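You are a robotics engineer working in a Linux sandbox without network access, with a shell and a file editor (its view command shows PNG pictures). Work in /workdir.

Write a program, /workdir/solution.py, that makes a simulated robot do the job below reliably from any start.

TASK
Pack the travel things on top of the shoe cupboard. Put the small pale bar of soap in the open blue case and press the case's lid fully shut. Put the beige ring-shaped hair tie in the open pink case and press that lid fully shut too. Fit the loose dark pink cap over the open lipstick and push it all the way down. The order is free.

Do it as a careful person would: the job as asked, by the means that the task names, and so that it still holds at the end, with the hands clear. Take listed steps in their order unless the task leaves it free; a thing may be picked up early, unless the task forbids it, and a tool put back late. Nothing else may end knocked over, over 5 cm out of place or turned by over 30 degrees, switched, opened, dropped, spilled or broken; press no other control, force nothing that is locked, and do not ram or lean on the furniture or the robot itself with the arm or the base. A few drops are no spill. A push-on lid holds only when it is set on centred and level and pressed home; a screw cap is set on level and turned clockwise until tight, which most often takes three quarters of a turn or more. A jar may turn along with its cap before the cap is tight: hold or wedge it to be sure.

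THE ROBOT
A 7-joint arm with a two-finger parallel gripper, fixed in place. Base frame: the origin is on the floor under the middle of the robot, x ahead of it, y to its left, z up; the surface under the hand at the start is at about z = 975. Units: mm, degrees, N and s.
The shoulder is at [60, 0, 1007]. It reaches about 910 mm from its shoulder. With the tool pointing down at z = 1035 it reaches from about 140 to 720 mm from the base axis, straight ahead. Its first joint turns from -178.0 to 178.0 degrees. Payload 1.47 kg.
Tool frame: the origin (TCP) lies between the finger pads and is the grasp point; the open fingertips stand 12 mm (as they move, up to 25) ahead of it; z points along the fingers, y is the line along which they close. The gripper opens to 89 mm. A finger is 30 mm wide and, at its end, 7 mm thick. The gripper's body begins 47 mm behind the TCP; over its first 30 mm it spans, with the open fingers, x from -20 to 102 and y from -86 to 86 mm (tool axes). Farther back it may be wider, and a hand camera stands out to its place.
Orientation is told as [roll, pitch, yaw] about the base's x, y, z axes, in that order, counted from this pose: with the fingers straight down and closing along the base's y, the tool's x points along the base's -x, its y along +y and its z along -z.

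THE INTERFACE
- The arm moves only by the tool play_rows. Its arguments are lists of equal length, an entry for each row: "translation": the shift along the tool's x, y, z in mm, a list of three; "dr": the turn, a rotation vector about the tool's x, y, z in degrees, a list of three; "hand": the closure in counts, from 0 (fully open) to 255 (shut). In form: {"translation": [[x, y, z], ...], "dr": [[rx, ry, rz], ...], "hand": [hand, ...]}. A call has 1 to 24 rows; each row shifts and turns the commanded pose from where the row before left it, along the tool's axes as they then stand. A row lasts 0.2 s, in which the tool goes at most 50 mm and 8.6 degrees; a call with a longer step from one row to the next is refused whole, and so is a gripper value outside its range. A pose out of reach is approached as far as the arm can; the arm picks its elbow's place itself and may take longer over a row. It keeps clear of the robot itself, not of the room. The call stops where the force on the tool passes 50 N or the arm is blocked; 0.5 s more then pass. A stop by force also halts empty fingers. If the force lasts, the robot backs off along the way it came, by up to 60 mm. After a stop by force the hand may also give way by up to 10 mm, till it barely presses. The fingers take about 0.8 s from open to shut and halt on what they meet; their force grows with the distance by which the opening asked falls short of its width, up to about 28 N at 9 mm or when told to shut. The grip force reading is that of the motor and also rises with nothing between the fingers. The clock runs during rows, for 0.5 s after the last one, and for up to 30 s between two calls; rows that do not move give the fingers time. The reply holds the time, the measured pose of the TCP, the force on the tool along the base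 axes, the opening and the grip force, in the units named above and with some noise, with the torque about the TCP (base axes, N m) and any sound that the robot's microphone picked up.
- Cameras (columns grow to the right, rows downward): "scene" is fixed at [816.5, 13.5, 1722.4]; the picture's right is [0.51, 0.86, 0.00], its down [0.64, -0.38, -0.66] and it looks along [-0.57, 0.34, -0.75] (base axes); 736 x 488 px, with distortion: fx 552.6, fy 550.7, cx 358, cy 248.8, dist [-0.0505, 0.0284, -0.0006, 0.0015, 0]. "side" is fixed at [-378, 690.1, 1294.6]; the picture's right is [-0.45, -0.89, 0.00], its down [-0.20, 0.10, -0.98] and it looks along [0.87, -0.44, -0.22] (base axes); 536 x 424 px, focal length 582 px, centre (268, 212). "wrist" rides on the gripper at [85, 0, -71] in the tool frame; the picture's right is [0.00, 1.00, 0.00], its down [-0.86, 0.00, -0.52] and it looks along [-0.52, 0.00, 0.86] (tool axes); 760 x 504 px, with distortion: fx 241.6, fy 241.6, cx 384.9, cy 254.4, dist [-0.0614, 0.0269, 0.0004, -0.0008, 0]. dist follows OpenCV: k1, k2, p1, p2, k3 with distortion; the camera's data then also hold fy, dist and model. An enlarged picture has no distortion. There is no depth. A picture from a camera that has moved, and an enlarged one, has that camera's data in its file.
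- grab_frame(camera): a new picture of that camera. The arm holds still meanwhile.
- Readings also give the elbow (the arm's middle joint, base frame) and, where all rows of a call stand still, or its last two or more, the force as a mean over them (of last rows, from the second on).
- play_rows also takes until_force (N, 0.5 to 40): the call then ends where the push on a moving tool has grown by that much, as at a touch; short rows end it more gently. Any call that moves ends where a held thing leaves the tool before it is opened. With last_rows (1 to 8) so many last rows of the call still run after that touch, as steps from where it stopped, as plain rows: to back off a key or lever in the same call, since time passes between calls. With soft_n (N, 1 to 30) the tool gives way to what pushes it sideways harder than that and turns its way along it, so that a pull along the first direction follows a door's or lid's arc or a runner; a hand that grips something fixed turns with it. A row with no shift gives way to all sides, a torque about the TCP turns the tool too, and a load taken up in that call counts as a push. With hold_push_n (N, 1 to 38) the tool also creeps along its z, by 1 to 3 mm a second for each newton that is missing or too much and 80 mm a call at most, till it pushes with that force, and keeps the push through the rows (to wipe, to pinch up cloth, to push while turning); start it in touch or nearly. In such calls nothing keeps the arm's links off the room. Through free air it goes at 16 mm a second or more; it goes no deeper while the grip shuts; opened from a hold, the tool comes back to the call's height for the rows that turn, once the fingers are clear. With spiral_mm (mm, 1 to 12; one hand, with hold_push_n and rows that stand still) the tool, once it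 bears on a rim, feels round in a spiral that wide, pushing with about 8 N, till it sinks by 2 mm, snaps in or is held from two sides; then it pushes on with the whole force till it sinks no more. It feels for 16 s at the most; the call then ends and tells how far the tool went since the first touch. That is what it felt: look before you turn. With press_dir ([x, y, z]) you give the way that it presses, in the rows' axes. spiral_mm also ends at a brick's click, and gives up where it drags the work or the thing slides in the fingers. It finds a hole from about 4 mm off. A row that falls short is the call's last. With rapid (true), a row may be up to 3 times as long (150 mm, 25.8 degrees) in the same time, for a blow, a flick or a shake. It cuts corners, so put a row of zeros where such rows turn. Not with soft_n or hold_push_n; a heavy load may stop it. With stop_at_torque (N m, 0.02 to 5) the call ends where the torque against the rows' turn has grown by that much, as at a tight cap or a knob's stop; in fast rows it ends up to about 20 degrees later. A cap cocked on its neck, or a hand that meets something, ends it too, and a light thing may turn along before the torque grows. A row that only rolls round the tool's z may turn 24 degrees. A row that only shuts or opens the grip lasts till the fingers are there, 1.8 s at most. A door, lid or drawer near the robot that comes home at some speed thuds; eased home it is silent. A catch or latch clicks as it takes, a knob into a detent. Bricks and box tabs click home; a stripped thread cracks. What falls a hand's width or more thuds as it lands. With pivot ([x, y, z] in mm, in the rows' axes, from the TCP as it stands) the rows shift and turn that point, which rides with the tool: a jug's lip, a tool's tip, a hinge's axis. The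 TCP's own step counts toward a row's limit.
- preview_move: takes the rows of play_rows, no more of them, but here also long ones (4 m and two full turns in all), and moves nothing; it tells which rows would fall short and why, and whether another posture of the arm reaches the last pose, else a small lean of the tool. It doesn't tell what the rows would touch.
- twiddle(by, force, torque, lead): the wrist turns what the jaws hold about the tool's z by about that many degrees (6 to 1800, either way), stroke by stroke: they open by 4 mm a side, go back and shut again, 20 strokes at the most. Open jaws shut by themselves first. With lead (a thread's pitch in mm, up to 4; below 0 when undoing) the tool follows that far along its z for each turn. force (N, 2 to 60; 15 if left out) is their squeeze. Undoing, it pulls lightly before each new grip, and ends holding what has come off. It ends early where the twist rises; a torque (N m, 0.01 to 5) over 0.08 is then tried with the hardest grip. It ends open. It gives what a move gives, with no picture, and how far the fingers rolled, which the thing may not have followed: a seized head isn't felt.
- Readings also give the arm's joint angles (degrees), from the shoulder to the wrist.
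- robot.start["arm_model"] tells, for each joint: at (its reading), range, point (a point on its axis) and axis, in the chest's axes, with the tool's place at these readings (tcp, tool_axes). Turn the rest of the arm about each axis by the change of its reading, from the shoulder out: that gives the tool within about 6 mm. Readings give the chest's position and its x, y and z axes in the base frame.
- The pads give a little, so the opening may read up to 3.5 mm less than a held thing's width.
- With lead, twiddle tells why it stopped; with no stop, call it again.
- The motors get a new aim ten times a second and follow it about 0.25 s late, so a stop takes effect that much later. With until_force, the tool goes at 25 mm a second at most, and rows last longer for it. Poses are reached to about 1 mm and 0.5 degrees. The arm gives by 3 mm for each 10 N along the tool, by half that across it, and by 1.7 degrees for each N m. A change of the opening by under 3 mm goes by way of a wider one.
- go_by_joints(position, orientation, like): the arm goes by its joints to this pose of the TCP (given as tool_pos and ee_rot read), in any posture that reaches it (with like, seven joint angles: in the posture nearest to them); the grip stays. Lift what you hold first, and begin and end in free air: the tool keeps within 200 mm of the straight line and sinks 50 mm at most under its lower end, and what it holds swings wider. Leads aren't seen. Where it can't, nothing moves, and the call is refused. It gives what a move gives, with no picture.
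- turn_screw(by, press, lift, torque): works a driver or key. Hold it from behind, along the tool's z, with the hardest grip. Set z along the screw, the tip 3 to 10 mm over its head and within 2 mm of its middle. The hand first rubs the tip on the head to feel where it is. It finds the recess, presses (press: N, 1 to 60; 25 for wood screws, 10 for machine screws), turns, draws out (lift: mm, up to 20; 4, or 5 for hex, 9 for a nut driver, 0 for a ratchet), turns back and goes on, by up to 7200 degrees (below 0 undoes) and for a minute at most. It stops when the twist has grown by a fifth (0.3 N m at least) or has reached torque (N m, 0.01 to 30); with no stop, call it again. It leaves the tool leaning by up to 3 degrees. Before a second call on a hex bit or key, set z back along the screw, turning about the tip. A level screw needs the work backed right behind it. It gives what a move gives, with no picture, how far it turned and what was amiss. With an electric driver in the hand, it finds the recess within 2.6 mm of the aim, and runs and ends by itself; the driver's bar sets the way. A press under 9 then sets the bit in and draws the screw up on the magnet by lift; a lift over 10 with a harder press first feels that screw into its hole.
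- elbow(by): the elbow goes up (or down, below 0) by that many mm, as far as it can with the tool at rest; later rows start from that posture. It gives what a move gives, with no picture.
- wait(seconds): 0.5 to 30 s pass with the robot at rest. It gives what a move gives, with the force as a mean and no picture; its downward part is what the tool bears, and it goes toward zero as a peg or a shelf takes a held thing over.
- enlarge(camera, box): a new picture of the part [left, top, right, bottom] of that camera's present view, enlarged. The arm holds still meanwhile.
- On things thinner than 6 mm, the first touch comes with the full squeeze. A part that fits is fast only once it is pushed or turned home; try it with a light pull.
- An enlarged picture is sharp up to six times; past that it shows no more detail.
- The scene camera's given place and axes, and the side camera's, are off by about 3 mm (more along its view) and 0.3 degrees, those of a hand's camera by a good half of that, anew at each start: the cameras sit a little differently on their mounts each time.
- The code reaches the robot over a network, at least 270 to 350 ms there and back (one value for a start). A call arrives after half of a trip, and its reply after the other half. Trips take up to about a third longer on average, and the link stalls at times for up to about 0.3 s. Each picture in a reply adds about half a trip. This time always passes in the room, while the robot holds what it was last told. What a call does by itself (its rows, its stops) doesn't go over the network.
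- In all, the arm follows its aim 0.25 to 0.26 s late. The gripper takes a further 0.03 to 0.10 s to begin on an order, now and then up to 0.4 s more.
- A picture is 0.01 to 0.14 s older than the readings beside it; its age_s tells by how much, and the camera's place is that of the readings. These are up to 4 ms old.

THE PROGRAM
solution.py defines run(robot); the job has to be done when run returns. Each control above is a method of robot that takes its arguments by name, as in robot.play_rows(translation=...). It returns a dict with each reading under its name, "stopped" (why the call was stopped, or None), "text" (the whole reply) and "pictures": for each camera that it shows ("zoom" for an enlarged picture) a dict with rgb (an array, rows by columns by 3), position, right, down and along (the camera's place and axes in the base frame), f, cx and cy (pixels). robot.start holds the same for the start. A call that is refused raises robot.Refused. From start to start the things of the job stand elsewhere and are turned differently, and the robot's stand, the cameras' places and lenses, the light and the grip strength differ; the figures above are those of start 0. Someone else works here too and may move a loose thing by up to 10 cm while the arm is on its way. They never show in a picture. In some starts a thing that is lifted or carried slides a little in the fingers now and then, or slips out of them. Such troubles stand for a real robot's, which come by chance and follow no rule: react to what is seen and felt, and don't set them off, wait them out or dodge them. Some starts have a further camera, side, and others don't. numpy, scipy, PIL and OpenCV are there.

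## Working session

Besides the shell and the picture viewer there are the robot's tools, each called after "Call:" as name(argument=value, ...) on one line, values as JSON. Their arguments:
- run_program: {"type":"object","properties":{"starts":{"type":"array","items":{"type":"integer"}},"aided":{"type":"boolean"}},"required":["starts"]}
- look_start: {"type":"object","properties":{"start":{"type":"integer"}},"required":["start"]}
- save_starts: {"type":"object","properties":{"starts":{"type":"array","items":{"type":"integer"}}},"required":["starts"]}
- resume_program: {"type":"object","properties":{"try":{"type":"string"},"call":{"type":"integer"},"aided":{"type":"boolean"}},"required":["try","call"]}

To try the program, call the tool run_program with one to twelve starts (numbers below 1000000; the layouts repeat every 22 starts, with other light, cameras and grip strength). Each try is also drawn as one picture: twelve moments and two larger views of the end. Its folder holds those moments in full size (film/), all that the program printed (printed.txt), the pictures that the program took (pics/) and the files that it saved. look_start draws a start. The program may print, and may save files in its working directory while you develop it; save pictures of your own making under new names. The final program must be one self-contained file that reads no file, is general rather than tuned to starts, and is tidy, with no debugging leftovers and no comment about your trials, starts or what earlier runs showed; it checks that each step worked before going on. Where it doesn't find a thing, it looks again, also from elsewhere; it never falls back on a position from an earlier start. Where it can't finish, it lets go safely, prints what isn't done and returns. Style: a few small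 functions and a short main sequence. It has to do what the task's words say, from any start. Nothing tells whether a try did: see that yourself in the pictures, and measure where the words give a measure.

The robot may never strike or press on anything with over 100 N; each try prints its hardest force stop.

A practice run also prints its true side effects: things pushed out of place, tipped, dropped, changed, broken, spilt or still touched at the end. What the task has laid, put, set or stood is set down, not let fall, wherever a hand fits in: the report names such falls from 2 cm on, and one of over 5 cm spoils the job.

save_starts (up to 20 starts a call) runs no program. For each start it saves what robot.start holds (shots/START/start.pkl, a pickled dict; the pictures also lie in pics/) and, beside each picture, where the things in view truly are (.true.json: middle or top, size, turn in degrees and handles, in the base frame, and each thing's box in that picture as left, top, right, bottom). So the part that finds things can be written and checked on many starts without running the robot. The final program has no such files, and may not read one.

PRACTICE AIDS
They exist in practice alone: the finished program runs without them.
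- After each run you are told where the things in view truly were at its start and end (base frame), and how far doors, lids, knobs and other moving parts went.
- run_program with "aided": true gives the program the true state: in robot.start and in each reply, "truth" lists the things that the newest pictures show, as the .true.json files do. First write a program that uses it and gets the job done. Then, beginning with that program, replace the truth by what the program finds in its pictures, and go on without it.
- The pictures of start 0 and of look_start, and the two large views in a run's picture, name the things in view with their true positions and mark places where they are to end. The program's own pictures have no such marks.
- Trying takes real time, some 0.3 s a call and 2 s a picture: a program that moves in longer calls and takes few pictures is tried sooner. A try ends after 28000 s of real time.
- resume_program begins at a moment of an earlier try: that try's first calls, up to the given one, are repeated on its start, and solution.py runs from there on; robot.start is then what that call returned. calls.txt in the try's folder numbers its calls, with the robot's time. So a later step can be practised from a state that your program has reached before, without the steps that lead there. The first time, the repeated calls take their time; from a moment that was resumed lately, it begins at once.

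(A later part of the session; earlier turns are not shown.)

Call:
run_program(starts=[1,2,3,4,5,6,7,8,9,10,11,12], aided=true)

```text
start 1: the program ran to its end; ended at 53 s after 31 calls; force stops 0; side effects: none; picture: runs/007_start1/film.png
truly, at the start (base frame, mm): guest soap middle [563.0, 333.0, 984.0], turned 6.0 degrees; travel soap case top [541.0, 163.0, 978.0], turned 163.0 degrees; travel soap case lid middle [529.0, 125.0, 1047.0], turned to 100.0 degrees (shut 0.0, open 140.0); hair tie middle [474.0, 320.0, 978.0], turned -46.0 degrees; travel soap case top [318.0, 356.0, 978.0], turned 39.0 degrees; travel soap case lid middle [293.0, 388.0, 1047.0], turned to 100.0 degrees (shut 0.0, open 140.0); lipstick middle [444.0, 273.0, 1008.0], turned -165.0 degrees; travel soap case middle [318.0, 356.0, 993.0], turned 39.0 degrees; travel soap case middle [541.0, 163.0, 993.0], turned 163.0 degrees
truly, at the end (base frame, mm): guest soap middle [563.0, 333.0, 984.0], turned 6.0 degrees; travel soap case top [541.0, 163.0, 978.0], turned 163.0 degrees; travel soap case lid middle [529.0, 125.0, 1047.0], turned to 100.0 degrees (shut 0.0, open 140.0); hair tie middle [474.0, 320.0, 978.0], turned -46.0 degrees; travel soap case top [318.0, 356.0, 978.0], turned 39.0 degrees; travel soap case lid middle [293.0, 388.0, 1047.0], turned to 100.0 degrees (shut 0.0, open 140.0); lipstick middle [444.0, 273.0, 1008.0], turned -165.0 degrees; lipstick cap middle [523.0, 424.0, 996.0], turned -135.0 degrees; travel soap case middle [318.0, 356.0, 993.0], turned 39.0 degrees; travel soap case middle [541.0, 163.0, 993.0], turned 163.0 degrees; leather shoe middle [290.0, 573.0, 1009.0], turned 45.0 degrees
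truly, parts that move: travel soap case lid turns from 0 (shut) to 140 (open) degrees: 100 at the start, 100 to 100 on the way, 100 at the end; travel soap case lid turns from 0 (shut) to 140 (open) degrees: 100 at the start, 100 to 100 on the way, 100 at the end
  4.5 [ 275.8  459.6 1215.    45.    12.    12. ] -> [275.0, 460.4, 1214.8] F [-0.7, -0.3, -0.1] gap 88.9 j 83.4 22.1 []
  6.9 [ 396.   339.4 1215.    45.    12.    12. ] -> [395.8, 338.0, 1215.9] F [0.1, 0.5, 0.3] gap 88.9 j 91.3 -1.9 []
  9.4 [ 516.2  219.2 1215.    45.    12.    12. ] -> [516.5, 217.6, 1216.0] F [0.4, 0.0, 0.5] gap 88.9 j 83.7 -22.4 []
 17.1 [ 5.630e+02  3.330e+02  1.125e+03 -8.550e+01  8.000e-01  6.000e-01] -> [563.8, 332.2, 1122.8] F [0.1, 0.1, -0.1] gap 65.0 j 46.2 120.5 ['mean force: [0.4, 0.52, 0.37]']
 23.2 [ 474.   320.  1125.   -94.4    0.     0. ] -> [473.9, 319.9, 1125.0] F [0.2, -0.1, -0.5] gap 65.0 j 77.6 133.2 ['mean force: [0.33, 0.25, -0.2]']
 34.2 [ 444.   273.  1125.   162.8    0.     0. ] -> [444.6, 272.0, 1124.5] F [-0.7, 0.0, 0.6] gap 44.8 j 91.5 -127.6 ['mean force: [0.16, 0.28, -0.13]']
 40.5 [ 318.   356.  1125.    61.2    0.     0. ] -> [318.8, 356.2, 1124.2] F [-0.6, 0.0, 0.3] gap 44.8 j 98.2 -9.9 ['mean force: [0.14, 0.14, -0.43]']
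 46.7 [ 541.  163. 1125.  160.    0.    0.] -> [541.7, 162.8, 1125.2] F [-0.2, 0.4, 0.0] gap 87.5 j 81.9 -140.3 ['mean force: [0.33, 0.29, -0.32]']
 52.4 [ 523.   424.  1125.   162.2    4.4    4.1] -> [524.6, 422.8, 1123.3] F [-0.6, -0.2, 1.0] gap 45.1 j 47.1 -114.9 ['mean force: [0.15, 0.13, 0.37]']

start 2: the program ran to its end; ended at 49 s after 30 calls; force stops 0; side effects: none; picture: runs/007_start2/film.png
truly, at the start (base frame, mm): guest soap middle [594.0, 184.0, 984.0], turned -154.0 degrees; travel soap case top [489.0, 105.0, 978.0], turned -146.0 degrees; travel soap case lid middle [511.0, 72.0, 1047.0], turned to 100.0 degrees (shut 0.0, open 140.0); hair tie middle [433.0, 300.0, 978.0], turned 121.0 degrees; travel soap case top [251.0, 296.0, 978.0], turned 146.0 degrees; travel soap case lid middle [228.0, 263.0, 1047.0], turned to 100.0 degrees (shut 0.0, open 140.0); lipstick middle [332.0, 315.0, 1008.0], turned 87.0 degrees; travel soap case middle [251.0, 296.0, 993.0], turned 146.0 degrees; leather shoe middle [188.0, 584.0, 1009.0], turned 45.0 degrees; lipstick cap middle [421.0, 436.0, 996.0], turned -135.0 degrees
truly, at the end (base frame, mm): guest soap middle [594.0, 184.0, 984.0], turned -154.0 degrees; travel soap case top [489.0, 105.0, 978.0], turned -146.0 degrees; travel soap case lid middle [511.0, 72.0, 1047.0], turned to 100.0 degrees (shut 0.0, open 140.0); hair tie middle [433.0, 300.0, 978.0], turned 121.0 degrees; travel soap case top [251.0, 296.0, 978.0], turned 146.0 degrees; travel soap case lid middle [228.0, 263.0, 1047.0], turned to 100.0 degrees (shut 0.0, open 140.0); lipstick middle [332.0, 315.0, 1008.0], turned 87.0 degrees; travel soap case middle [489.0, 105.0, 993.0], turned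 -146.0 degrees; travel soap case middle [251.0, 296.0, 993.0], turned 146.0 degrees; lipstick cap middle [421.0, 436.0, 996.0], turned -135.0 degrees
truly, parts that move: travel soap case lid turns from 0 (shut) to 140 (open) degrees: 100 at the start, 100 to 100 on the way, 100 at the end; travel soap case lid turns from 0 (shut) to 140 (open) degrees: 100 at the start, 100 to 100 on the way, 100 at the end
  4.5 [ 275.8  459.6 1215.    45.    12.    12. ] -> [275.5, 460.6, 1214.9] F [0.6, 0.3, 0.1] gap 88.5 j 83.5 22.5 []
  7.1 [ 396.   339.4 1215.    45.    12.    12. ] -> [396.6, 339.2, 1215.4] F [-0.3, -1.1, 0.4] gap 88.5 j 91.4 0.1 []
  9.7 [ 516.2  219.2 1215.    45.    12.    12. ] -> [517.7, 218.6, 1215.2] F [0.8, 0.7, -0.3] gap 88.5 j 83.9 -22.0 []
 14.9 [ 594.   184.  1125.    64.4    0.     0. ] -> [593.7, 183.6, 1124.9] F [-0.3, -0.7, 0.6] gap 64.8 j 63.1 -49.1 ['mean force: [0.23, -0.2, -0.23]']
 20.9 [ 433.   300.  1125.    -2.7    0.     0. ] -> [432.5, 300.9, 1124.7] F [0.3, -0.2, 0.2] gap 44.8 j 89.5 41.5 ['mean force: [0.29, 0.08, -0.45]']
 29.6 [ 332.   315.  1125.   184.1    0.     0. ] -> [331.9, 314.9, 1124.4] F [-0.1, 0.0, -0.1] gap 44.8 j 103.0 -132.5 ['mean force: [0.12, 0.31, -0.43]']
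 34.9 [ 251.   296.  1125.   128.5    0.     0. ] -> [251.2, 296.5, 1124.7] F [-0.4, -0.2, 0.6] gap 44.8 j 113.7 -70.3 ['mean force: [0.41, 0.2, -0.44]']
 41.3 [ 421.   436.  1125.   179.1    0.     0. ] -> [422.1, 436.1, 1124.5] F [-0.7, -0.1, -0.6] gap 88.7 j 62.6 -130.6 ['mean force: [0.1, 0.28, -0.05]']
 48.6 [ 489.   105.  1125.    97.1    0.     0. ] -> [490.5, 104.9, 1124.7] F [-0.1, -0.3, 0.4] gap 65.6 j 97.6 -81.4 ['mean force: [0.15, 0.41, -0.33]']

start 3: the program ran to its end; ended at 63 s after 33 calls; force stops 0; side effects: none; picture: runs/007_start3/film.png
truly, at the start (base frame, mm): guest soap middle [503.0, 448.0, 984.0], turned 72.0 degrees; travel soap case top [526.0, 175.0, 978.0], turned -142.0 degrees; travel soap case lid middle [551.0, 143.0, 1047.0], turned to 100.0 degrees (shut 0.0, open 140.0); hair tie middle [276.0, 429.0, 978.0], turned -53.0 degrees; travel soap case top [440.0, 343.0, 978.0], turned 90.0 degrees; travel soap case lid middle [400.0, 343.0, 1047.0], turned to 100.0 degrees (shut 0.0, open 140.0); lipstick middle [310.0, 354.0, 1008.0], turned -118.0 degrees; travel soap case middle [440.0, 343.0, 993.0], turned 90.0 degrees
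truly, at the end (base frame, mm): guest soap middle [503.0, 448.0, 984.0], turned 72.0 degrees; travel soap case top [526.0, 175.0, 978.0], turned -142.0 degrees; travel soap case lid middle [551.0, 143.0, 1047.0], turned to 100.0 degrees (shut 0.0, open 140.0); hair tie middle [276.0, 429.0, 978.0], turned -53.0 degrees; travel soap case top [440.0, 343.0, 978.0], turned 90.0 degrees; travel soap case lid middle [400.0, 343.0, 1047.0], turned to 100.0 degrees (shut 0.0, open 140.0); lipstick middle [310.0, 354.0, 1008.0], turned -118.0 degrees; travel soap case middle [526.0, 175.0, 993.0], turned -142.0 degrees; travel soap case middle [440.0, 343.0, 993.0], turned 90.0 degrees; lipstick cap middle [465.0, 480.0, 996.0], turned -135.0 degrees
truly, parts that move: travel soap case lid turns from 0 (shut) to 140 (open) degrees: 100 at the start, 100 to 100 on the way, 100 at the end; travel soap case lid turns from 0 (shut) to 140 (open) degrees: 100 at the start, 100 to 100 on the way, 100 at the end
  4.5 [ 275.8  459.6 1215.    45.    12.    12. ] -> [275.8, 459.9, 1214.5] F [-0.1, 0.0, 0.3] gap 88.8 j 83.4 22.1 []
  7.2 [ 396.   339.4 1215.    45.    12.    12. ] -> [394.8, 339.5, 1214.9] F [-0.1, 0.2, 0.6] gap 88.8 j 91.4 -0.6 []
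  9.8 [ 516.2  219.2 1215.    45.    12.    12. ] -> [516.1, 219.6, 1214.8] F [0.3, 0.2, 0.1] gap 88.8 j 83.8 -22.0 []
 17.6 [ 503.   448.  1125.   -58.1    4.2    4.3] -> [502.4, 448.5, 1126.1] F [0.0, 0.6, 0.6] gap 64.8 j 44.6 105.1 ['mean force: [0.01, 0.17, 0.14]']
 28.9 [ 276.  429. 1125.  160.    0.    0.] -> [275.6, 428.9, 1124.4] F [-0.5, -0.8, -0.3] gap 44.9 j 89.3 -96.0 ['mean force: [0.04, 0.52, -0.22]']
 39.6 [ 310.   354.  1125.   -56.1    0.     0. ] -> [309.9, 354.6, 1124.8] F [-0.3, -0.9, 0.5] gap 88.5 j 99.5 108.3 ['mean force: [0.19, 0.21, -0.55]']
 44.6 [ 440.   343.  1125.   -43.7    0.     0. ] -> [439.6, 342.8, 1124.5] F [0.4, -0.4, -0.1] gap 44.5 j 81.0 87.5 ['mean force: [0.43, 0.19, -0.6]']
 55.6 [ 465.   480.  1125.   167.7    3.9    4.6] -> [464.8, 479.9, 1126.3] F [0.4, -1.2, -1.0] gap 65.7 j 45.6 -113.6 ['mean force: [0.48, -0.15, -0.02]']
 62.0 [ 526.   175.  1125.   125.4    0.     0. ] -> [526.4, 175.9, 1125.2] F [-0.5, 0.2, -0.3] gap 44.1 j 84.3 -104.4 ['mean force: [0.32, 0.07, -0.24]']

start 4: the program ran to its end; ended at 62 s after 31 calls; force stops 0; side effects: none; picture: runs/007_start4/film.png
truly, at the start (base frame, mm): guest soap middle [680.0, 156.0, 984.0], turned -80.0 degrees; travel soap case top [483.0, 212.0, 978.0], turned 37.0 degrees; travel soap case lid middle [458.0, 244.0, 1047.0], turned to 100.0 degrees (shut 0.0, open 140.0); hair tie middle [526.0, 511.0, 978.0], turned -177.0 degrees; travel soap case top [396.0, 354.0, 978.0], turned 132.0 degrees; travel soap case lid middle [365.0, 327.0, 1047.0], turned to 100.0 degrees (shut 0.0, open 140.0); lipstick middle [468.0, 293.0, 1008.0], turned -91.0 degrees; travel soap case middle [396.0, 354.0, 993.0], turned 132.0 degrees; leather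 shoe middle [239.0, 623.0, 1009.0], turned 45.0 degrees; lipstick cap middle [473.0, 475.0, 996.0], turned -135.0 degrees; canvas shoe middle [119.0, 743.0, 1009.0], turned 45.0 degrees
truly, at the end (base frame, mm): guest soap middle [680.0, 156.0, 984.0], turned -80.0 degrees; travel soap case top [483.0, 212.0, 978.0], turned 37.0 degrees; travel soap case lid middle [458.0, 244.0, 1047.0], turned to 100.0 degrees (shut 0.0, open 140.0); hair tie middle [526.0, 511.0, 978.0], turned -177.0 degrees; travel soap case top [396.0, 354.0, 978.0], turned 132.0 degrees; travel soap case lid middle [365.0, 327.0, 1047.0], turned to 100.0 degrees (shut 0.0, open 140.0); lipstick middle [468.0, 293.0, 1008.0], turned -91.0 degrees; travel soap case middle [483.0, 212.0, 993.0], turned 37.0 degrees; travel soap case middle [396.0, 354.0, 993.0], turned 132.0 degrees; lipstick cap middle [473.0, 475.0, 996.0], turned -135.0 degrees
truly, parts that move: travel soap case lid turns from 0 (shut) to 140 (open) degrees: 100 at the start, 100 to 100 on the way, 100 at the end; travel soap case lid turns from 0 (shut) to 140 (open) degrees: 100 at the start, 100 to 100 on the way, 100 at the end
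  4.5 [ 275.8  459.6 1215.    45.    12.    12. ] -> [274.4, 459.4, 1215.5] F [0.3, 0.8, -0.4] gap 88.6 j 83.8 22.7 []
  7.2 [ 396.   339.4 1215.    45.    12.    12. ] -> [397.3, 338.3, 1216.1] F [0.0, -0.9, 0.2] gap 88.6 j 91.2 0.8 []
  9.9 [ 516.2  219.2 1215.    45.    12.    12. ] -> [516.2, 219.4, 1214.7] F [0.8, -0.2, -0.4] gap 88.6 j 84.2 -21.6 []
 17.1 [ 680.   156.  1125.   145.5    7.8    2. ] -> [680.7, 157.1, 1125.1] F [-0.3, -0.2, -0.3] gap 88.6 j 44.4 -136.4 ['mean force: [0.56, 0.46, 0.16]']
 29.1 [ 526.   511.  1125.   -76.3   12.1   13.3] -> [529.8, 510.6, 1126.3] F [-0.1, -0.5, 0.1] gap 64.9 j 43.5 121.6 ['mean force: [0.1, 0.45, -0.01]']
 39.1 [ 468.   293.  1125.   113.8    0.     0. ] -> [468.8, 292.9, 1126.1] F [0.5, -0.4, 0.0] gap 44.7 j 82.6 -80.0 ['mean force: [0.23, 0.6, -0.22]']
 46.7 [ 396.   354.  1125.   -15.7    0.     0. ] -> [395.6, 351.7, 1126.0] F [0.0, -0.2, 0.4] gap 88.2 j 87.3 61.6 ['mean force: [0.3, 0.17, -0.21]']
 53.0 [ 473.   475.  1125.   -76.4    3.9    4.5] -> [473.5, 475.9, 1129.4] F [-0.7, 0.3, 0.7] gap 45.2 j 41.7 122.3 ['mean force: [-0.09, -0.36, 0.22]']
 61.0 [ 483.  212. 1125.   47.    0.    0.] -> [481.0, 212.4, 1126.2] F [-0.8, 0.0, 0.4] gap 45.2 j 90.9 -20.0 ['mean force: [0.49, 0.12, -0.38]']

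start 5: the program ran to its end; ended at 48 s after 30 calls; force stops 0; side effects: none; picture: runs/007_start5/film.png
truly, at the start (base frame, mm): guest soap middle [532.0, 422.0, 984.0], turned -160.0 degrees; travel soap case top [357.0, 257.0, 978.0], turned -1.0 degrees; travel soap case lid middle [358.0, 297.0, 1047.0], turned to 100.0 degrees (shut 0.0, open 140.0); hair tie middle [394.0, 499.0, 978.0], turned 162.0 degrees; travel soap case top [254.0, 446.0, 978.0], turned 83.0 degrees; travel soap case lid middle [213.0, 451.0, 1047.0], turned to 100.0 degrees (shut 0.0, open 140.0); lipstick middle [548.0, 278.0, 1008.0], turned 150.0 degrees; travel soap case middle [254.0, 446.0, 993.0], turned 83.0 degrees; travel soap case middle [357.0, 257.0, 993.0], turned -1.0 degrees
truly, at the end (base frame, mm): guest soap middle [532.0, 422.0, 984.0], turned -160.0 degrees; travel soap case top [357.0, 257.0, 978.0], turned -1.0 degrees; travel soap case lid middle [358.0, 297.0, 1047.0], turned to 100.0 degrees (shut 0.0, open 140.0); hair tie middle [394.0, 499.0, 978.0], turned 162.0 degrees; travel soap case top [254.0, 446.0, 978.0], turned 83.0 degrees; travel soap case lid middle [213.0, 451.0, 1047.0], turned to 100.0 degrees (shut 0.0, open 140.0); lipstick middle [548.0, 278.0, 1008.0], turned 150.0 degrees; lipstick cap middle [443.0, 528.0, 996.0], turned -135.0 degrees; travel soap case middle [254.0, 446.0, 993.0], turned 83.0 degrees; leather shoe middle [207.0, 674.0, 1009.0], turned 45.0 degrees; travel soap case middle [357.0, 257.0, 993.0], turned -1.0 degrees
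truly, parts that move: travel soap case lid turns from 0 (shut) to 140 (open) degrees: 100 at the start, 100 to 100 on the way, 100 at the end; travel soap case lid turns from 0 (shut) to 140 (open) degrees: 100 at the start, 100 to 100 on the way, 100 at the end
  4.5 [ 275.8  459.6 1215.    45.    12.    12. ] -> [275.6, 459.7, 1214.7] F [0.7, -0.8, 0.3] gap 88.5 j 83.5 22.3 []
  7.0 [ 396.   339.4 1215.    45.    12.    12. ] -> [395.9, 338.9, 1214.7] F [-0.2, 0.0, -1.0] gap 88.5 j 91.4 0.2 []
  9.7 [ 516.2  219.2 1215.    45.    12.    12. ] -> [516.6, 218.8, 1214.2] F [-0.4, -0.8, -0.8] gap 88.5 j 84.0 -22.0 []
 17.2 [ 532.   422.  1125.   140.6    5.2    4.7] -> [532.0, 422.5, 1125.6] F [-0.1, -1.1, 0.6] gap 65.0 j 45.7 -99.3 ['mean force: [0.1, 0.24, 0.46]']
 23.3 [3.940e+02 4.990e+02 1.125e+03 1.676e+02 6.000e-01 8.000e-01] -> [394.6, 500.6, 1124.9] F [-0.5, 0.8, -0.2] gap 44.8 j 46.0 -109.3 ['mean force: [0.3, 0.03, 0.02]']
 29.5 [ 548.   278.  1125.   182.1    0.     0. ] -> [546.6, 278.3, 1125.6] F [0.5, 0.3, 0.0] gap 88.4 j 64.5 -153.4 ['mean force: [0.27, 0.13, 0.16]']
 35.7 [ 254.   446.  1125.   142.5    0.     0. ] -> [254.7, 446.7, 1125.0] F [0.6, -0.1, -0.4] gap 65.2 j 87.1 -75.3 ['mean force: [0.21, 0.18, -0.29]']
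 41.0 [ 357.   257.  1125.   138.3    0.     0. ] -> [356.9, 257.0, 1125.8] F [0.6, 0.1, -1.1] gap 65.2 j 107.0 -96.8 ['mean force: [0.2, 0.35, -0.45]']
 47.0 [ 443.   528.  1125.   177.9    5.9    8.1] -> [442.7, 528.6, 1125.5] F [-0.2, 0.5, 0.0] gap 45.4 j 43.6 -122.8 ['mean force: [0.07, 0.28, 0.09]']

start 6: the program ran to its end; ended at 60 s after 32 calls; force stops 0; side effects: none; picture: runs/007_start6/film.png
truly, at the start (base frame, mm): guest soap middle [567.0, 110.0, 984.0], turned -14.0 degrees; travel soap case top [464.0, 256.0, 978.0], turned 104.0 degrees; travel soap case lid middle [424.0, 246.0, 1047.0], turned to 100.0 degrees (shut 0.0, open 140.0); hair tie middle [385.0, 489.0, 978.0], turned -128.0 degrees; travel soap case top [338.0, 358.0, 978.0], turned -116.0 degrees; travel soap case lid middle [375.0, 340.0, 1047.0], turned to 100.0 degrees (shut 0.0, open 140.0); lipstick middle [530.0, 314.0, 1008.0], turned -70.0 degrees; travel soap case middle [464.0, 256.0, 993.0], turned 104.0 degrees; travel soap case middle [338.0, 358.0, 993.0], turned -116.0 degrees; lipstick cap middle [471.0, 414.0, 996.0], turned -135.0 degrees
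truly, at the end (base frame, mm): guest soap middle [567.0, 110.0, 984.0], turned -14.0 degrees; travel soap case top [464.0, 256.0, 978.0], turned 104.0 degrees; travel soap case lid middle [424.0, 246.0, 1047.0], turned to 100.0 degrees (shut 0.0, open 140.0); hair tie middle [385.0, 489.0, 978.0], turned -128.0 degrees; travel soap case top [338.0, 358.0, 978.0], turned -116.0 degrees; travel soap case lid middle [375.0, 340.0, 1047.0], turned to 100.0 degrees (shut 0.0, open 140.0); lipstick middle [530.0, 314.0, 1008.0], turned -70.0 degrees; lipstick cap middle [471.0, 414.0, 996.0], turned -135.0 degrees; travel soap case middle [338.0, 358.0, 993.0], turned -116.0 degrees; travel soap case middle [464.0, 256.0, 993.0], turned 104.0 degrees; leather shoe middle [237.0, 563.0, 1009.0], turned 45.0 degrees
truly, parts that move: travel soap case lid turns from 0 (shut) to 140 (open) degrees: 100 at the start, 100 to 100 on the way, 100 at the end; travel soap case lid turns from 0 (shut) to 140 (open) degrees: 100 at the start, 100 to 100 on the way, 100 at the end
  4.5 [ 275.8  459.6 1215.    45.    12.    12. ] -> [275.5, 460.8, 1215.4] F [0.6, -0.3, 0.7] gap 89.0 j 82.9 22.3 []
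  6.9 [ 396.   339.4 1215.    45.    12.    12. ] -> [397.5, 340.1, 1213.9] F [0.6, 0.1, 0.7] gap 89.0 j 91.3 0.3 []
  9.4 [ 516.2  219.2 1215.    45.    12.    12. ] -> [515.7, 218.8, 1215.5] F [-0.6, -0.1, 0.5] gap 89.0 j 83.8 -21.8 []
 16.4 [ 567.   110.  1125.   165.3    0.     0. ] -> [566.4, 110.3, 1123.6] F [0.3, 0.4, -0.1] gap 64.8 j 79.1 -155.4 ['mean force: [0.15, -0.02, -0.44]']
 27.9 [ 385.  489. 1125.  -93.    0.    0.] -> [386.3, 489.3, 1124.1] F [0.7, -0.1, 0.3] gap 64.8 j 51.6 147.4 ['mean force: [0.5, 0.21, -0.31]']
 39.8 [ 530.   314.  1125.   177.7    0.     0. ] -> [528.6, 312.0, 1124.5] F [-0.2, 0.6, 0.9] gap 64.8 j 64.3 -144.8 ['mean force: [0.17, 0.52, -0.2]']
 47.0 [ 464.  256. 1125.   56.    0.    0.] -> [463.6, 255.9, 1124.5] F [0.2, -0.5, -0.3] gap 87.7 j 89.7 -23.3 ['mean force: [0.16, 0.2, -0.29]']
 51.6 [ 338.   358.  1125.    51.1    0.     0. ] -> [336.9, 358.9, 1123.4] F [0.2, 0.0, -0.2] gap 45.0 j 95.7 1.1 ['mean force: [0.2, 0.09, -0.27]']
 59.1 [ 471.   414.  1125.   183.4    0.     0. ] -> [470.0, 413.3, 1124.4] F [-0.5, -0.3, -0.3] gap 65.0 j 55.5 -136.7 ['mean force: [0.38, 0.72, 0.03]']

start 7: the program ran to its end; ended at 56 s after 31 calls; force stops 0; side effects: none; picture: runs/007_start7/film.png
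truly, at the start (base frame, mm): guest soap middle [383.0, 313.0, 984.0], turned -119.0 degrees; travel soap case top [525.0, 137.0, 978.0], turned -9.0 degrees; travel soap case lid middle [531.0, 177.0, 1047.0], turned to 100.0 degrees (shut 0.0, open 140.0); hair tie middle [422.0, 490.0, 978.0], turned -144.0 degrees; travel soap case top [265.0, 339.0, 978.0], turned 159.0 degrees; travel soap case lid middle [251.0, 301.0, 1047.0], turned to 100.0 degrees (shut 0.0, open 140.0); lipstick middle [571.0, 396.0, 1008.0], turned -61.0 degrees; travel soap case middle [265.0, 339.0, 993.0], turned 159.0 degrees; leather shoe middle [166.0, 562.0, 1009.0], turned 45.0 degrees; lipstick cap middle [400.0, 414.0, 996.0], turned -135.0 degrees
truly, at the end (base frame, mm): guest soap middle [383.0, 313.0, 984.0], turned -119.0 degrees; travel soap case top [525.0, 137.0, 978.0], turned -9.0 degrees; travel soap case lid middle [531.0, 177.0, 1047.0], turned to 100.0 degrees (shut 0.0, open 140.0); hair tie middle [422.0, 490.0, 978.0], turned -144.0 degrees; travel soap case top [265.0, 339.0, 978.0], turned 159.0 degrees; travel soap case lid middle [251.0, 301.0, 1047.0], turned to 100.0 degrees (shut 0.0, open 140.0); lipstick middle [571.0, 396.0, 1008.0], turned -61.0 degrees; travel soap case middle [525.0, 137.0, 993.0], turned -9.0 degrees; lipstick cap middle [400.0, 414.0, 996.0], turned -135.0 degrees; travel soap case middle [265.0, 339.0, 993.0], turned 159.0 degrees
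truly, parts that move: travel soap case lid turns from 0 (shut) to 140 (open) degrees: 100 at the start, 100 to 100 on the way, 100 at the end; travel soap case lid turns from 0 (shut) to 140 (open) degrees: 100 at the start, 100 to 100 on the way, 100 at the end
  4.5 [ 275.8  459.6 1215.    45.    12.    12. ] -> [274.9, 459.7, 1214.1] F [-1.3, -0.6, 0.6] gap 88.7 j 84.0 22.6 []
  7.2 [ 396.   339.4 1215.    45.    12.    12. ] -> [397.2, 339.5, 1215.0] F [0.2, 0.1, -0.7] gap 88.7 j 91.4 0.8 []
 10.0 [ 516.2  219.2 1215.    45.    12.    12. ] -> [518.9, 218.9, 1213.0] F [0.0, -0.1, 0.3] gap 88.7 j 84.2 -21.9 []
 15.2 [ 383.   313.  1125.    49.8    0.     0. ] -> [382.3, 312.1, 1123.8] F [0.0, -0.2, 0.2] gap 88.7 j 96.5 -5.5 ['mean force: [-0.02, 0.32, -0.31]']
 22.6 [ 422.   490.  1125.   157.2    1.2    1.6] -> [421.6, 489.5, 1124.4] F [0.4, -1.1, 0.7] gap 88.7 j 45.5 -102.3 ['mean force: [0.13, -0.07, 0.31]']
 34.8 [ 571.   396.  1125.   -67.     7.1    5.5] -> [570.3, 394.1, 1124.9] F [0.3, -0.1, -0.2] gap 45.3 j 45.5 104.5 ['mean force: [0.43, 0.31, 0.19]']
 42.6 [ 265.   339.  1125.    37.1    0.     0. ] -> [266.5, 339.0, 1125.2] F [-0.9, 0.3, -0.1] gap 88.3 j 106.2 20.5 ['mean force: [0.1, 0.26, -0.3]']
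 49.6 [ 400.   414.  1125.   142.9    0.     0. ] -> [401.3, 414.8, 1123.8] F [0.2, -0.7, 0.2] gap 65.1 j 73.0 -92.2 ['mean force: [0.21, 0.35, 0.02]']
 55.5 [ 525.   137.  1125.   170.6    0.     0. ] -> [524.4, 137.0, 1123.7] F [0.2, 0.4, 1.1] gap 65.1 j 88.3 -154.4 ['mean force: [0.34, 0.05, -0.18]']

start 8: the program ran to its end; ended at 61 s after 33 calls; force stops 0; side effects: none; picture: runs/007_start8/film.png
truly, at the start (base frame, mm): guest soap middle [588.0, 260.0, 984.0], turned -83.0 degrees; travel soap case top [530.0, 127.0, 978.0], turned 2.0 degrees; travel soap case lid middle [529.0, 168.0, 1047.0], turned to 100.0 degrees (shut 0.0, open 140.0); hair tie middle [465.0, 461.0, 978.0], turned -27.0 degrees; travel soap case top [460.0, 293.0, 978.0], turned -124.0 degrees; travel soap case lid middle [493.0, 270.0, 1047.0], turned to 100.0 degrees (shut 0.0, open 140.0); lipstick middle [372.0, 315.0, 1008.0], turned 91.0 degrees; travel soap case middle [530.0, 127.0, 993.0], turned 2.0 degrees; travel soap case middle [460.0, 293.0, 993.0], turned -124.0 degrees; lipstick cap middle [556.0, 321.0, 996.0], turned -135.0 degrees
truly, at the end (base frame, mm): guest soap middle [588.0, 260.0, 984.0], turned -83.0 degrees; travel soap case top [530.0, 127.0, 978.0], turned 2.0 degrees; travel soap case lid middle [529.0, 168.0, 1047.0], turned to 100.0 degrees (shut 0.0, open 140.0); hair tie middle [465.0, 461.0, 978.0], turned -27.0 degrees; travel soap case top [460.0, 293.0, 978.0], turned -124.0 degrees; travel soap case lid middle [493.0, 270.0, 1047.0], turned to 100.0 degrees (shut 0.0, open 140.0); lipstick middle [372.0, 315.0, 1008.0], turned 91.0 degrees; lipstick cap middle [556.0, 321.0, 996.0], turned -135.0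 degrees; travel soap case middle [460.0, 293.0, 993.0], turned -124.0 degrees; travel soap case middle [530.0, 127.0, 993.0], turned 2.0 degrees; leather shoe middle [322.0, 470.0, 1009.0], turned 45.0 degrees
truly, parts that move: travel soap case lid turns from 0 (shut) to 140 (open) degrees: 100 at the start, 100 to 100 on the way, 100 at the end; travel soap case lid turns from 0 (shut) to 140 (open) degrees: 100 at the start, 100 to 100 on the way, 100 at the end
  4.5 [ 275.8  459.6 1215.    45.    12.    12. ] -> [275.6, 460.2, 1214.4] F [0.4, 0.1, 0.1] gap 88.8 j 83.4 22.8 []
  7.0 [ 396.   339.4 1215.    45.    12.    12. ] -> [396.8, 338.2, 1215.2] F [0.4, 0.0, -0.3] gap 88.8 j 91.2 1.8 []
  9.6 [ 516.2  219.2 1215.    45.    12.    12. ] -> [515.5, 219.7, 1214.1] F [0.2, 0.5, -0.8] gap 88.8 j 84.2 -21.1 []
 16.5 [ 588.   260.  1125.   145.8    0.     0. ] -> [588.1, 259.9, 1124.7] F [0.7, 0.0, 0.3] gap 45.2 j 50.6 -125.4 ['mean force: [-0.13, -0.07, 0.35]']
 28.4 [ 465.   461.  1125.   -92.7    2.     2.3] -> [465.1, 461.4, 1125.4] F [0.0, -0.4, 0.2] gap 88.9 j 44.8 136.2 ['mean force: [0.17, 0.26, 0.15]']
 40.7 [ 372.   315.  1125.   175.4    0.     0. ] -> [372.4, 314.6, 1125.9] F [0.1, -1.0, 0.7] gap 88.9 j 97.3 -128.8 ['mean force: [0.33, 0.0, -0.2]']
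 46.1 [ 530.   127.  1125.   133.2    0.     0. ] -> [530.5, 127.2, 1124.5] F [0.3, 0.2, -0.7] gap 64.9 j 87.4 -119.7 ['mean force: [0.23, -0.41, -0.81]']
 55.8 [ 460.  293. 1125.  -65.    0.    0.] -> [460.0, 292.8, 1125.4] F [0.0, -0.4, 1.2] gap 88.5 j 84.8 98.9 ['mean force: [0.21, -0.21, -0.55]']
 60.4 [ 556.   321.  1125.   -74.4    0.     0. ] -> [556.2, 321.6, 1124.7] F [0.1, 0.5, 0.0] gap 45.1 j 49.5 98.9 ['mean force: [0.34, 0.17, 0.21]']

start 9: the program ran to its end; ended at 63 s after 33 calls; force stops 0; side effects: none; picture: runs/007_start9/film.png
truly, at the start (base frame, mm): guest soap middle [358.0, 237.0, 984.0], turned -120.0 degrees; travel soap case top [456.0, 175.0, 978.0], turned 120.0 degrees; travel soap case lid middle [421.0, 155.0, 1047.0], turned to 100.0 degrees (shut 0.0, open 140.0); hair tie middle [390.0, 525.0, 978.0], turned -142.0 degrees; travel soap case top [244.0, 398.0, 978.0], turned 11.0 degrees; travel soap case lid middle [236.0, 438.0, 1047.0], turned to 100.0 degrees (shut 0.0, open 140.0); lipstick middle [397.0, 392.0, 1008.0], turned 142.0 degrees; travel soap case middle [244.0, 398.0, 993.0], turned 11.0 degrees; lipstick cap middle [409.0, 468.0, 996.0], turned -135.0 degrees; travel soap case middle [456.0, 175.0, 993.0], turned 120.0 degrees; leather shoe middle [175.0, 617.0, 1009.0], turned 45.0 degrees
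truly, at the end (base frame, mm): guest soap middle [358.0, 237.0, 984.0], turned -120.0 degrees; travel soap case top [456.0, 175.0, 978.0], turned 120.0 degrees; travel soap case lid middle [421.0, 155.0, 1047.0], turned to 100.0 degrees (shut 0.0, open 140.0); hair tie middle [390.0, 525.0, 978.0], turned -142.0 degrees; travel soap case top [244.0, 398.0, 978.0], turned 11.0 degrees; travel soap case lid middle [236.0, 438.0, 1047.0], turned to 100.0 degrees (shut 0.0, open 140.0); lipstick middle [397.0, 392.0, 1008.0], turned 142.0 degrees; travel soap case middle [456.0, 175.0, 993.0], turned 120.0 degrees; lipstick cap middle [409.0, 468.0, 996.0], turned -135.0 degrees; travel soap case middle [244.0, 398.0, 993.0], turned 11.0 degrees
truly, parts that move: travel soap case lid turns from 0 (shut) to 140 (open) degrees: 100 at the start, 100 to 100 on the way, 100 at the end; travel soap case lid turns from 0 (shut) to 140 (open) degrees: 100 at the start, 100 to 100 on the way, 100 at the end
  4.5 [ 275.8  459.6 1215.    45.    12.    12. ] -> [276.2, 460.2, 1214.7] F [-0.5, 0.5, 0.7] gap 88.8 j 83.2 22.3 []
  7.1 [ 396.   339.4 1215.    45.    12.    12. ] -> [396.3, 338.6, 1214.6] F [0.2, -0.1, -0.6] gap 88.8 j 91.4 0.1 []
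  9.6 [ 516.2  219.2 1215.    45.    12.    12. ] -> [516.8, 218.7, 1215.5] F [0.7, -0.4, 0.3] gap 88.8 j 83.5 -22.0 []
 15.3 [ 358.   237.  1125.   -14.8    0.     0. ] -> [357.9, 237.1, 1124.7] F [0.4, 0.8, -0.6] gap 88.8 j 109.1 53.3 ['mean force: [-0.07, 0.19, 0.0]']
 25.7 [ 390.   525.  1125.   179.6    2.1    3.4] -> [389.9, 525.6, 1124.6] F [0.6, 0.5, 0.1] gap 44.7 j 44.6 -121.5 ['mean force: [0.46, 0.23, 0.04]']
 37.5 [ 397.   392.  1125.   -71.5    0.     0. ] -> [397.5, 392.8, 1124.4] F [-0.3, -0.3, 0.1] gap 44.7 j 79.2 120.2 ['mean force: [0.28, 0.3, -0.38]']
 46.0 [ 244.  398. 1125.  100.    0.    0.] -> [245.0, 398.3, 1123.9] F [-0.4, 0.0, 0.2] gap 64.8 j 98.4 -35.5 ['mean force: [-0.01, 0.61, -0.35]']
 51.8 [ 409.   468.  1125.   161.9    0.     0. ] -> [410.2, 469.0, 1124.5] F [0.2, 0.1, -0.1] gap 88.0 j 53.4 -109.4 ['mean force: [0.1, 0.49, -0.13]']
 62.7 [ 456.   175.  1125.   -58.6    0.     0. ] -> [456.8, 174.6, 1124.5] F [0.6, 0.5, -0.2] gap 88.0 j 99.3 83.2 ['mean force: [0.01, 0.09, -0.21]']

start 10: the program ran to its end; ended at 56 s after 31 calls; force stops 0; side effects: none; picture: runs/007_start10/film.png
truly, at the start (base frame, mm): guest soap middle [597.0, 307.0, 984.0], turned -47.0 degrees; travel soap case top [487.0, 203.0, 978.0], turned 25.0 degrees; travel soap case lid middle [470.0, 240.0, 1047.0], turned to 100.0 degrees (shut 0.0, open 140.0); hair tie middle [436.0, 552.0, 978.0], turned -30.0 degrees; travel soap case top [238.0, 474.0, 978.0], turned -100.0 degrees; travel soap case lid middle [278.0, 467.0, 1047.0], turned to 100.0 degrees (shut 0.0, open 140.0); lipstick middle [584.0, 454.0, 1008.0], turned 116.0 degrees; travel soap case middle [487.0, 203.0, 993.0], turned 25.0 degrees
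truly, at the end (base frame, mm): guest soap middle [597.0, 307.0, 984.0], turned -47.0 degrees; travel soap case top [487.0, 203.0, 978.0], turned 25.0 degrees; travel soap case lid middle [470.0, 240.0, 1047.0], turned to 100.0 degrees (shut 0.0, open 140.0); hair tie middle [436.0, 552.0, 978.0], turned -30.0 degrees; travel soap case top [238.0, 474.0, 978.0], turned -100.0 degrees; travel soap case lid middle [278.0, 467.0, 1047.0], turned to 100.0 degrees (shut 0.0, open 140.0); lipstick middle [584.0, 454.0, 1008.0], turned 116.0 degrees; lipstick cap middle [462.0, 486.0, 996.0], turned -135.0 degrees; travel soap case middle [238.0, 474.0, 993.0], turned -100.0 degrees; leather shoe middle [228.0, 634.0, 1009.0], turned 45.0 degrees; travel soap case middle [487.0, 203.0, 993.0], turned 25.0 degrees
truly, parts that move: travel soap case lid turns from 0 (shut) to 140 (open) degrees: 100 at the start, 100 to 100 on the way, 100 at the end; travel soap case lid turns from 0 (shut) to 140 (open) degrees: 100 at the start, 100 to 100 on the way, 100 at the end
  4.5 [ 275.8  459.6 1215.    45.    12.    12. ] -> [275.2, 460.5, 1215.2] F [-0.3, -0.1, 0.7] gap 88.8 j 83.1 21.9 []
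  6.9 [ 396.   339.4 1215.    45.    12.    12. ] -> [395.6, 338.6, 1214.8] F [0.0, 0.0, -0.4] gap 88.8 j 91.3 -1.5 []
  9.4 [ 516.2  219.2 1215.    45.    12.    12. ] -> [515.5, 218.4, 1214.9] F [-0.2, 0.1, -0.6] gap 88.8 j 83.8 -22.4 []
 17.1 [ 597.   307.  1125.   170.2    3.5    2. ] -> [595.9, 307.4, 1124.2] F [0.1, -0.6, 0.7] gap 45.1 j 46.7 -140.6 ['mean force: [0.03, 0.45, 0.18]']
 29.0 [ 436.   552.  1125.   -69.5    7.3   10.7] -> [435.8, 552.3, 1124.3] F [-0.9, 0.1, 0.1] gap 88.7 j 44.2 128.5 ['mean force: [0.32, -0.13, 0.06]']
 35.5 [ 584.   454.  1125.   -72.9   13.6   11.8] -> [584.5, 453.2, 1126.2] F [-1.1, -0.4, -0.3] gap 88.7 j 45.0 115.0 ['mean force: [0.38, 0.2, 0.22]']
 41.3 [ 487.   203.  1125.   -45.9    0.     0. ] -> [486.5, 203.3, 1125.0] F [-0.1, -1.1, -1.4] gap 44.9 j 90.7 71.7 ['mean force: [-0.07, -0.09, -0.74]']
 47.4 [ 238.   474.  1125.    43.1    0.     0. ] -> [238.8, 474.5, 1125.5] F [0.5, 0.5, 0.2] gap 65.0 j 81.8 28.6 ['mean force: [0.26, 0.65, -0.57]']
 55.1 [ 462.   486.  1125.   -86.8    3.8    4.6] -> [462.0, 486.5, 1124.9] F [0.0, -0.7, 0.0] gap 87.7 j 44.6 138.6 ['mean force: [0.38, 0.17, 0.26]']

start 11: the program ran to its end; ended at 51 s after 31 calls; force stops 0; side effects: none; picture: runs/007_start11/film.png
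truly, at the start (base frame, mm): guest soap middle [345.0, 236.0, 984.0], turned -120.0 degrees; travel soap case top [460.0, 156.0, 978.0], turned 35.0 degrees; travel soap case lid middle [437.0, 190.0, 1047.0], turned to 100.0 degrees (shut 0.0, open 140.0); hair tie middle [361.0, 550.0, 978.0], turned 172.0 degrees; travel soap case top [240.0, 385.0, 978.0], turned -57.0 degrees; travel soap case lid middle [275.0, 407.0, 1047.0], turned to 100.0 degrees (shut 0.0, open 140.0); lipstick middle [369.0, 365.0, 1008.0], turned 10.0 degrees; travel soap case middle [460.0, 156.0, 993.0], turned 35.0 degrees; travel soap case middle [240.0, 385.0, 993.0], turned -57.0 degrees; lipstick cap middle [366.0, 451.0, 996.0], turned -135.0 degrees
truly, at the end (base frame, mm): guest soap middle [345.0, 236.0, 984.0], turned -120.0 degrees; travel soap case top [460.0, 156.0, 978.0], turned 35.0 degrees; travel soap case lid middle [437.0, 190.0, 1047.0], turned to 100.0 degrees (shut 0.0, open 140.0); hair tie middle [361.0, 550.0, 978.0], turned 172.0 degrees; travel soap case top [240.0, 385.0, 978.0], turned -57.0 degrees; travel soap case lid middle [275.0, 407.0, 1047.0], turned to 100.0 degrees (shut 0.0, open 140.0); lipstick middle [369.0, 365.0, 1008.0], turned 10.0 degrees; lipstick cap middle [366.0, 451.0, 996.0], turned -135.0 degrees; travel soap case middle [240.0, 385.0, 993.0], turned -57.0 degrees; leather shoe middle [133.0, 600.0, 1009.0], turned 45.0 degrees; travel soap case middle [460.0, 156.0, 993.0], turned 35.0 degrees
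truly, parts that move: travel soap case lid turns from 0 (shut) to 140 (open) degrees: 100 at the start, 100 to 100 on the way, 100 at the end; travel soap case lid turns from 0 (shut) to 140 (open) degrees: 100 at the start, 100 to 100 on the way, 100 at the end
  4.5 [ 275.8  459.6 1215.    45.    12.    12. ] -> [275.5, 459.7, 1214.3] F [-0.3, 0.1, -1.5] gap 88.9 j 83.9 22.3 []
  7.1 [ 396.   339.4 1215.    45.    12.    12. ] -> [396.0, 338.7, 1215.7] F [-0.7, 0.3, 0.6] gap 88.9 j 91.4 -0.1 []
  9.7 [ 516.2  219.2 1215.    45.    12.    12. ] -> [516.8, 219.8, 1214.4] F [-0.4, 1.0, 0.3] gap 88.9 j 84.1 -21.9 []
 14.6 [ 345.  236. 1125.   34.    0.    0.] -> [344.7, 235.1, 1124.5] F [-0.3, -0.3, -0.6] gap 64.6 j 111.1 6.0 ['mean force: [0.27, 0.03, -0.32]']
 22.7 [ 361.   550.  1125.   177.9    2.9    5.3] -> [360.9, 550.2, 1125.4] F [0.5, 0.6, -1.2] gap 87.7 j 46.1 -115.8 ['mean force: [0.54, 0.26, 0.26]']
 28.0 [ 369.   365.  1125.   141.2    0.     0. ] -> [368.6, 364.4, 1124.2] F [0.5, -0.1, -0.3] gap 64.9 j 89.9 -91.3 ['mean force: [0.17, 0.1, -0.25]']
 34.0 [ 460.   156.  1125.    60.1    0.     0. ] -> [459.9, 156.3, 1125.4] F [1.2, 0.0, 0.1] gap 88.0 j 99.9 -37.2 ['mean force: [0.47, 0.13, -0.57]']
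 40.7 [ 240.   385.  1125.   -58.2    0.     0. ] -> [240.6, 385.9, 1124.8] F [0.3, -0.3, 0.4] gap 64.9 j 100.8 120.1 ['mean force: [0.19, -0.08, -0.32]']
 50.6 [ 366.  451. 1125.  145.    0.    0.] -> [366.1, 451.1, 1124.1] F [-0.5, 0.3, -0.1] gap 88.0 j 70.5 -86.2 ['mean force: [0.23, 0.02, -0.38]']

start 12: the program ran to its end; ended at 71 s after 34 calls; force stops 0; side effects: none; picture: runs/007_start12/film.png
truly, at the start (base frame, mm): guest soap middle [711.0, 284.0, 984.0], turned 96.0 degrees; travel soap case top [535.0, 192.0, 978.0], turned -171.0 degrees; travel soap case lid middle [541.0, 152.0, 1047.0], turned to 100.0 degrees (shut 0.0, open 140.0); hair tie middle [428.0, 508.0, 978.0], turned -2.0 degrees; travel soap case top [389.0, 320.0, 978.0], turned -10.0 degrees; travel soap case lid middle [396.0, 360.0, 1047.0], turned to 100.0 degrees (shut 0.0, open 140.0); lipstick middle [493.0, 437.0, 1008.0], turned 43.0 degrees; travel soap case middle [389.0, 320.0, 993.0], turned -10.0 degrees; travel soap case middle [535.0, 192.0, 993.0], turned -171.0 degrees
truly, at the end (base frame, mm): guest soap middle [711.0, 284.0, 984.0], turned 96.0 degrees; travel soap case top [535.0, 192.0, 978.0], turned -171.0 degrees; travel soap case lid middle [541.0, 152.0, 1047.0], turned to 100.0 degrees (shut 0.0, open 140.0); hair tie middle [428.0, 508.0, 978.0], turned -2.0 degrees; travel soap case top [389.0, 320.0, 978.0], turned -10.0 degrees; travel soap case lid middle [396.0, 360.0, 1047.0], turned to 100.0 degrees (shut 0.0, open 140.0); lipstick middle [493.0, 437.0, 1008.0], turned 43.0 degrees; lipstick cap middle [554.0, 394.0, 996.0], turned -135.0 degrees; travel soap case middle [389.0, 320.0, 993.0], turned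 -10.0 degrees; travel soap case middle [535.0, 192.0, 993.0], turned -171.0 degrees; leather shoe middle [320.0, 543.0, 1009.0], turned 45.0 degrees
truly, parts that move: travel soap case lid turns from 0 (shut) to 140 (open) degrees: 100 at the start, 100 to 100 on the way, 100 at the end; travel soap case lid turns from 0 (shut) to 140 (open) degrees: 100 at the start, 100 to 100 on the way, 100 at the end
  4.5 [ 275.8  459.6 1215.    45.    12.    12. ] -> [277.1, 460.5, 1215.0] F [0.2, 0.9, 0.0] gap 88.7 j 83.5 21.8 []
  7.0 [ 396.   339.4 1215.    45.    12.    12. ] -> [399.0, 338.8, 1216.1] F [-1.1, -0.4, -0.1] gap 88.7 j 90.7 -0.9 []
  9.5 [ 516.2  219.2 1215.    45.    12.    12. ] -> [517.8, 218.1, 1213.4] F [-0.2, -0.1, 0.7] gap 88.7 j 84.1 -22.2 []
 17.6 [ 711.   284.  1125.   166.6   19.2    8.4] -> [711.4, 283.6, 1126.3] F [-0.1, 0.8, -0.6] gap 44.8 j 43.4 -145.8 ['mean force: [0.3, 0.25, 0.01]']
 25.1 [ 428.   508.  1125.   173.6    3.5    4.9] -> [429.1, 508.2, 1125.7] F [-0.2, -0.9, 0.3] gap 64.8 j 46.6 -117.6 ['mean force: [0.31, 0.23, -0.06]']
 37.6 [ 493.   437.  1125.   -83.5    2.8    2.8] -> [493.8, 435.9, 1125.7] F [0.6, -0.3, 0.3] gap 44.7 j 47.6 127.6 ['mean force: [0.13, 0.24, 0.14]']
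 49.9 [ 389.   320.  1125.   130.6    0.     0. ] -> [389.0, 319.8, 1123.3] F [-0.3, -0.9, 0.5] gap 44.7 j 94.6 -86.3 ['mean force: [0.22, -0.07, -0.15]']
 59.5 [ 535.   192.  1125.   -67.9    0.     0. ] -> [536.5, 191.8, 1124.6] F [0.6, 0.6, -0.6] gap 88.3 j 80.5 87.5 ['mean force: [0.43, 0.24, -0.1]']
 70.7 [ 554.   394.  1125.   169.7    5.5    4.4] -> [554.3, 393.8, 1125.7] F [0.1, 0.4, 0.6] gap 88.3 j 46.9 -131.7 ['mean force: [0.51, -0.19, 0.14]']
```

```bash
cd /workdir; cat > dev/pk.py <<'E'
import sys,pickle,cv2,numpy as np
out=sys.argv[1]; n=int(sys.argv[2]); W=int(sys.argv[3]); ims=[]
for f in sys.argv[4:]:
    p=pickle.load(open(f,'rb'))[0]; im=p['rgb'][:,:,::-1].copy(); h=int(W*504/760)
    im=cv2.resize(im,(W,h),interpolation=cv2.INTER_AREA); cv2.putText(im,'/'.join(f.split('/')[-2:])[:-4],(4,16),0,0.5,(0,255,255),1); ims.append(im)
while len(ims)%n: ims.append(ims[0]*0)
cv2.imwrite(out,np.vstack([np.hstack(ims[i:i+n]) for i in range(0,len(ims),n)]))
E
cd runs; python3 ../dev/pk.py ../dev/t1.png 3 600 007_start1/survey0.pkl 007_start2/survey1.pkl 007_start3/survey2.pkl 007_start4/survey2.pkl 007_start5/survey1.pkl 007_start6/survey0.pkl 007_start7/survey1.pkl 007_start8/survey1.pkl 007_start9/survey1.pkl 007_start10/survey1.pkl 007_start11/survey1.pkl 007_start12/survey2.pkl
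```

```text
(no output)
```

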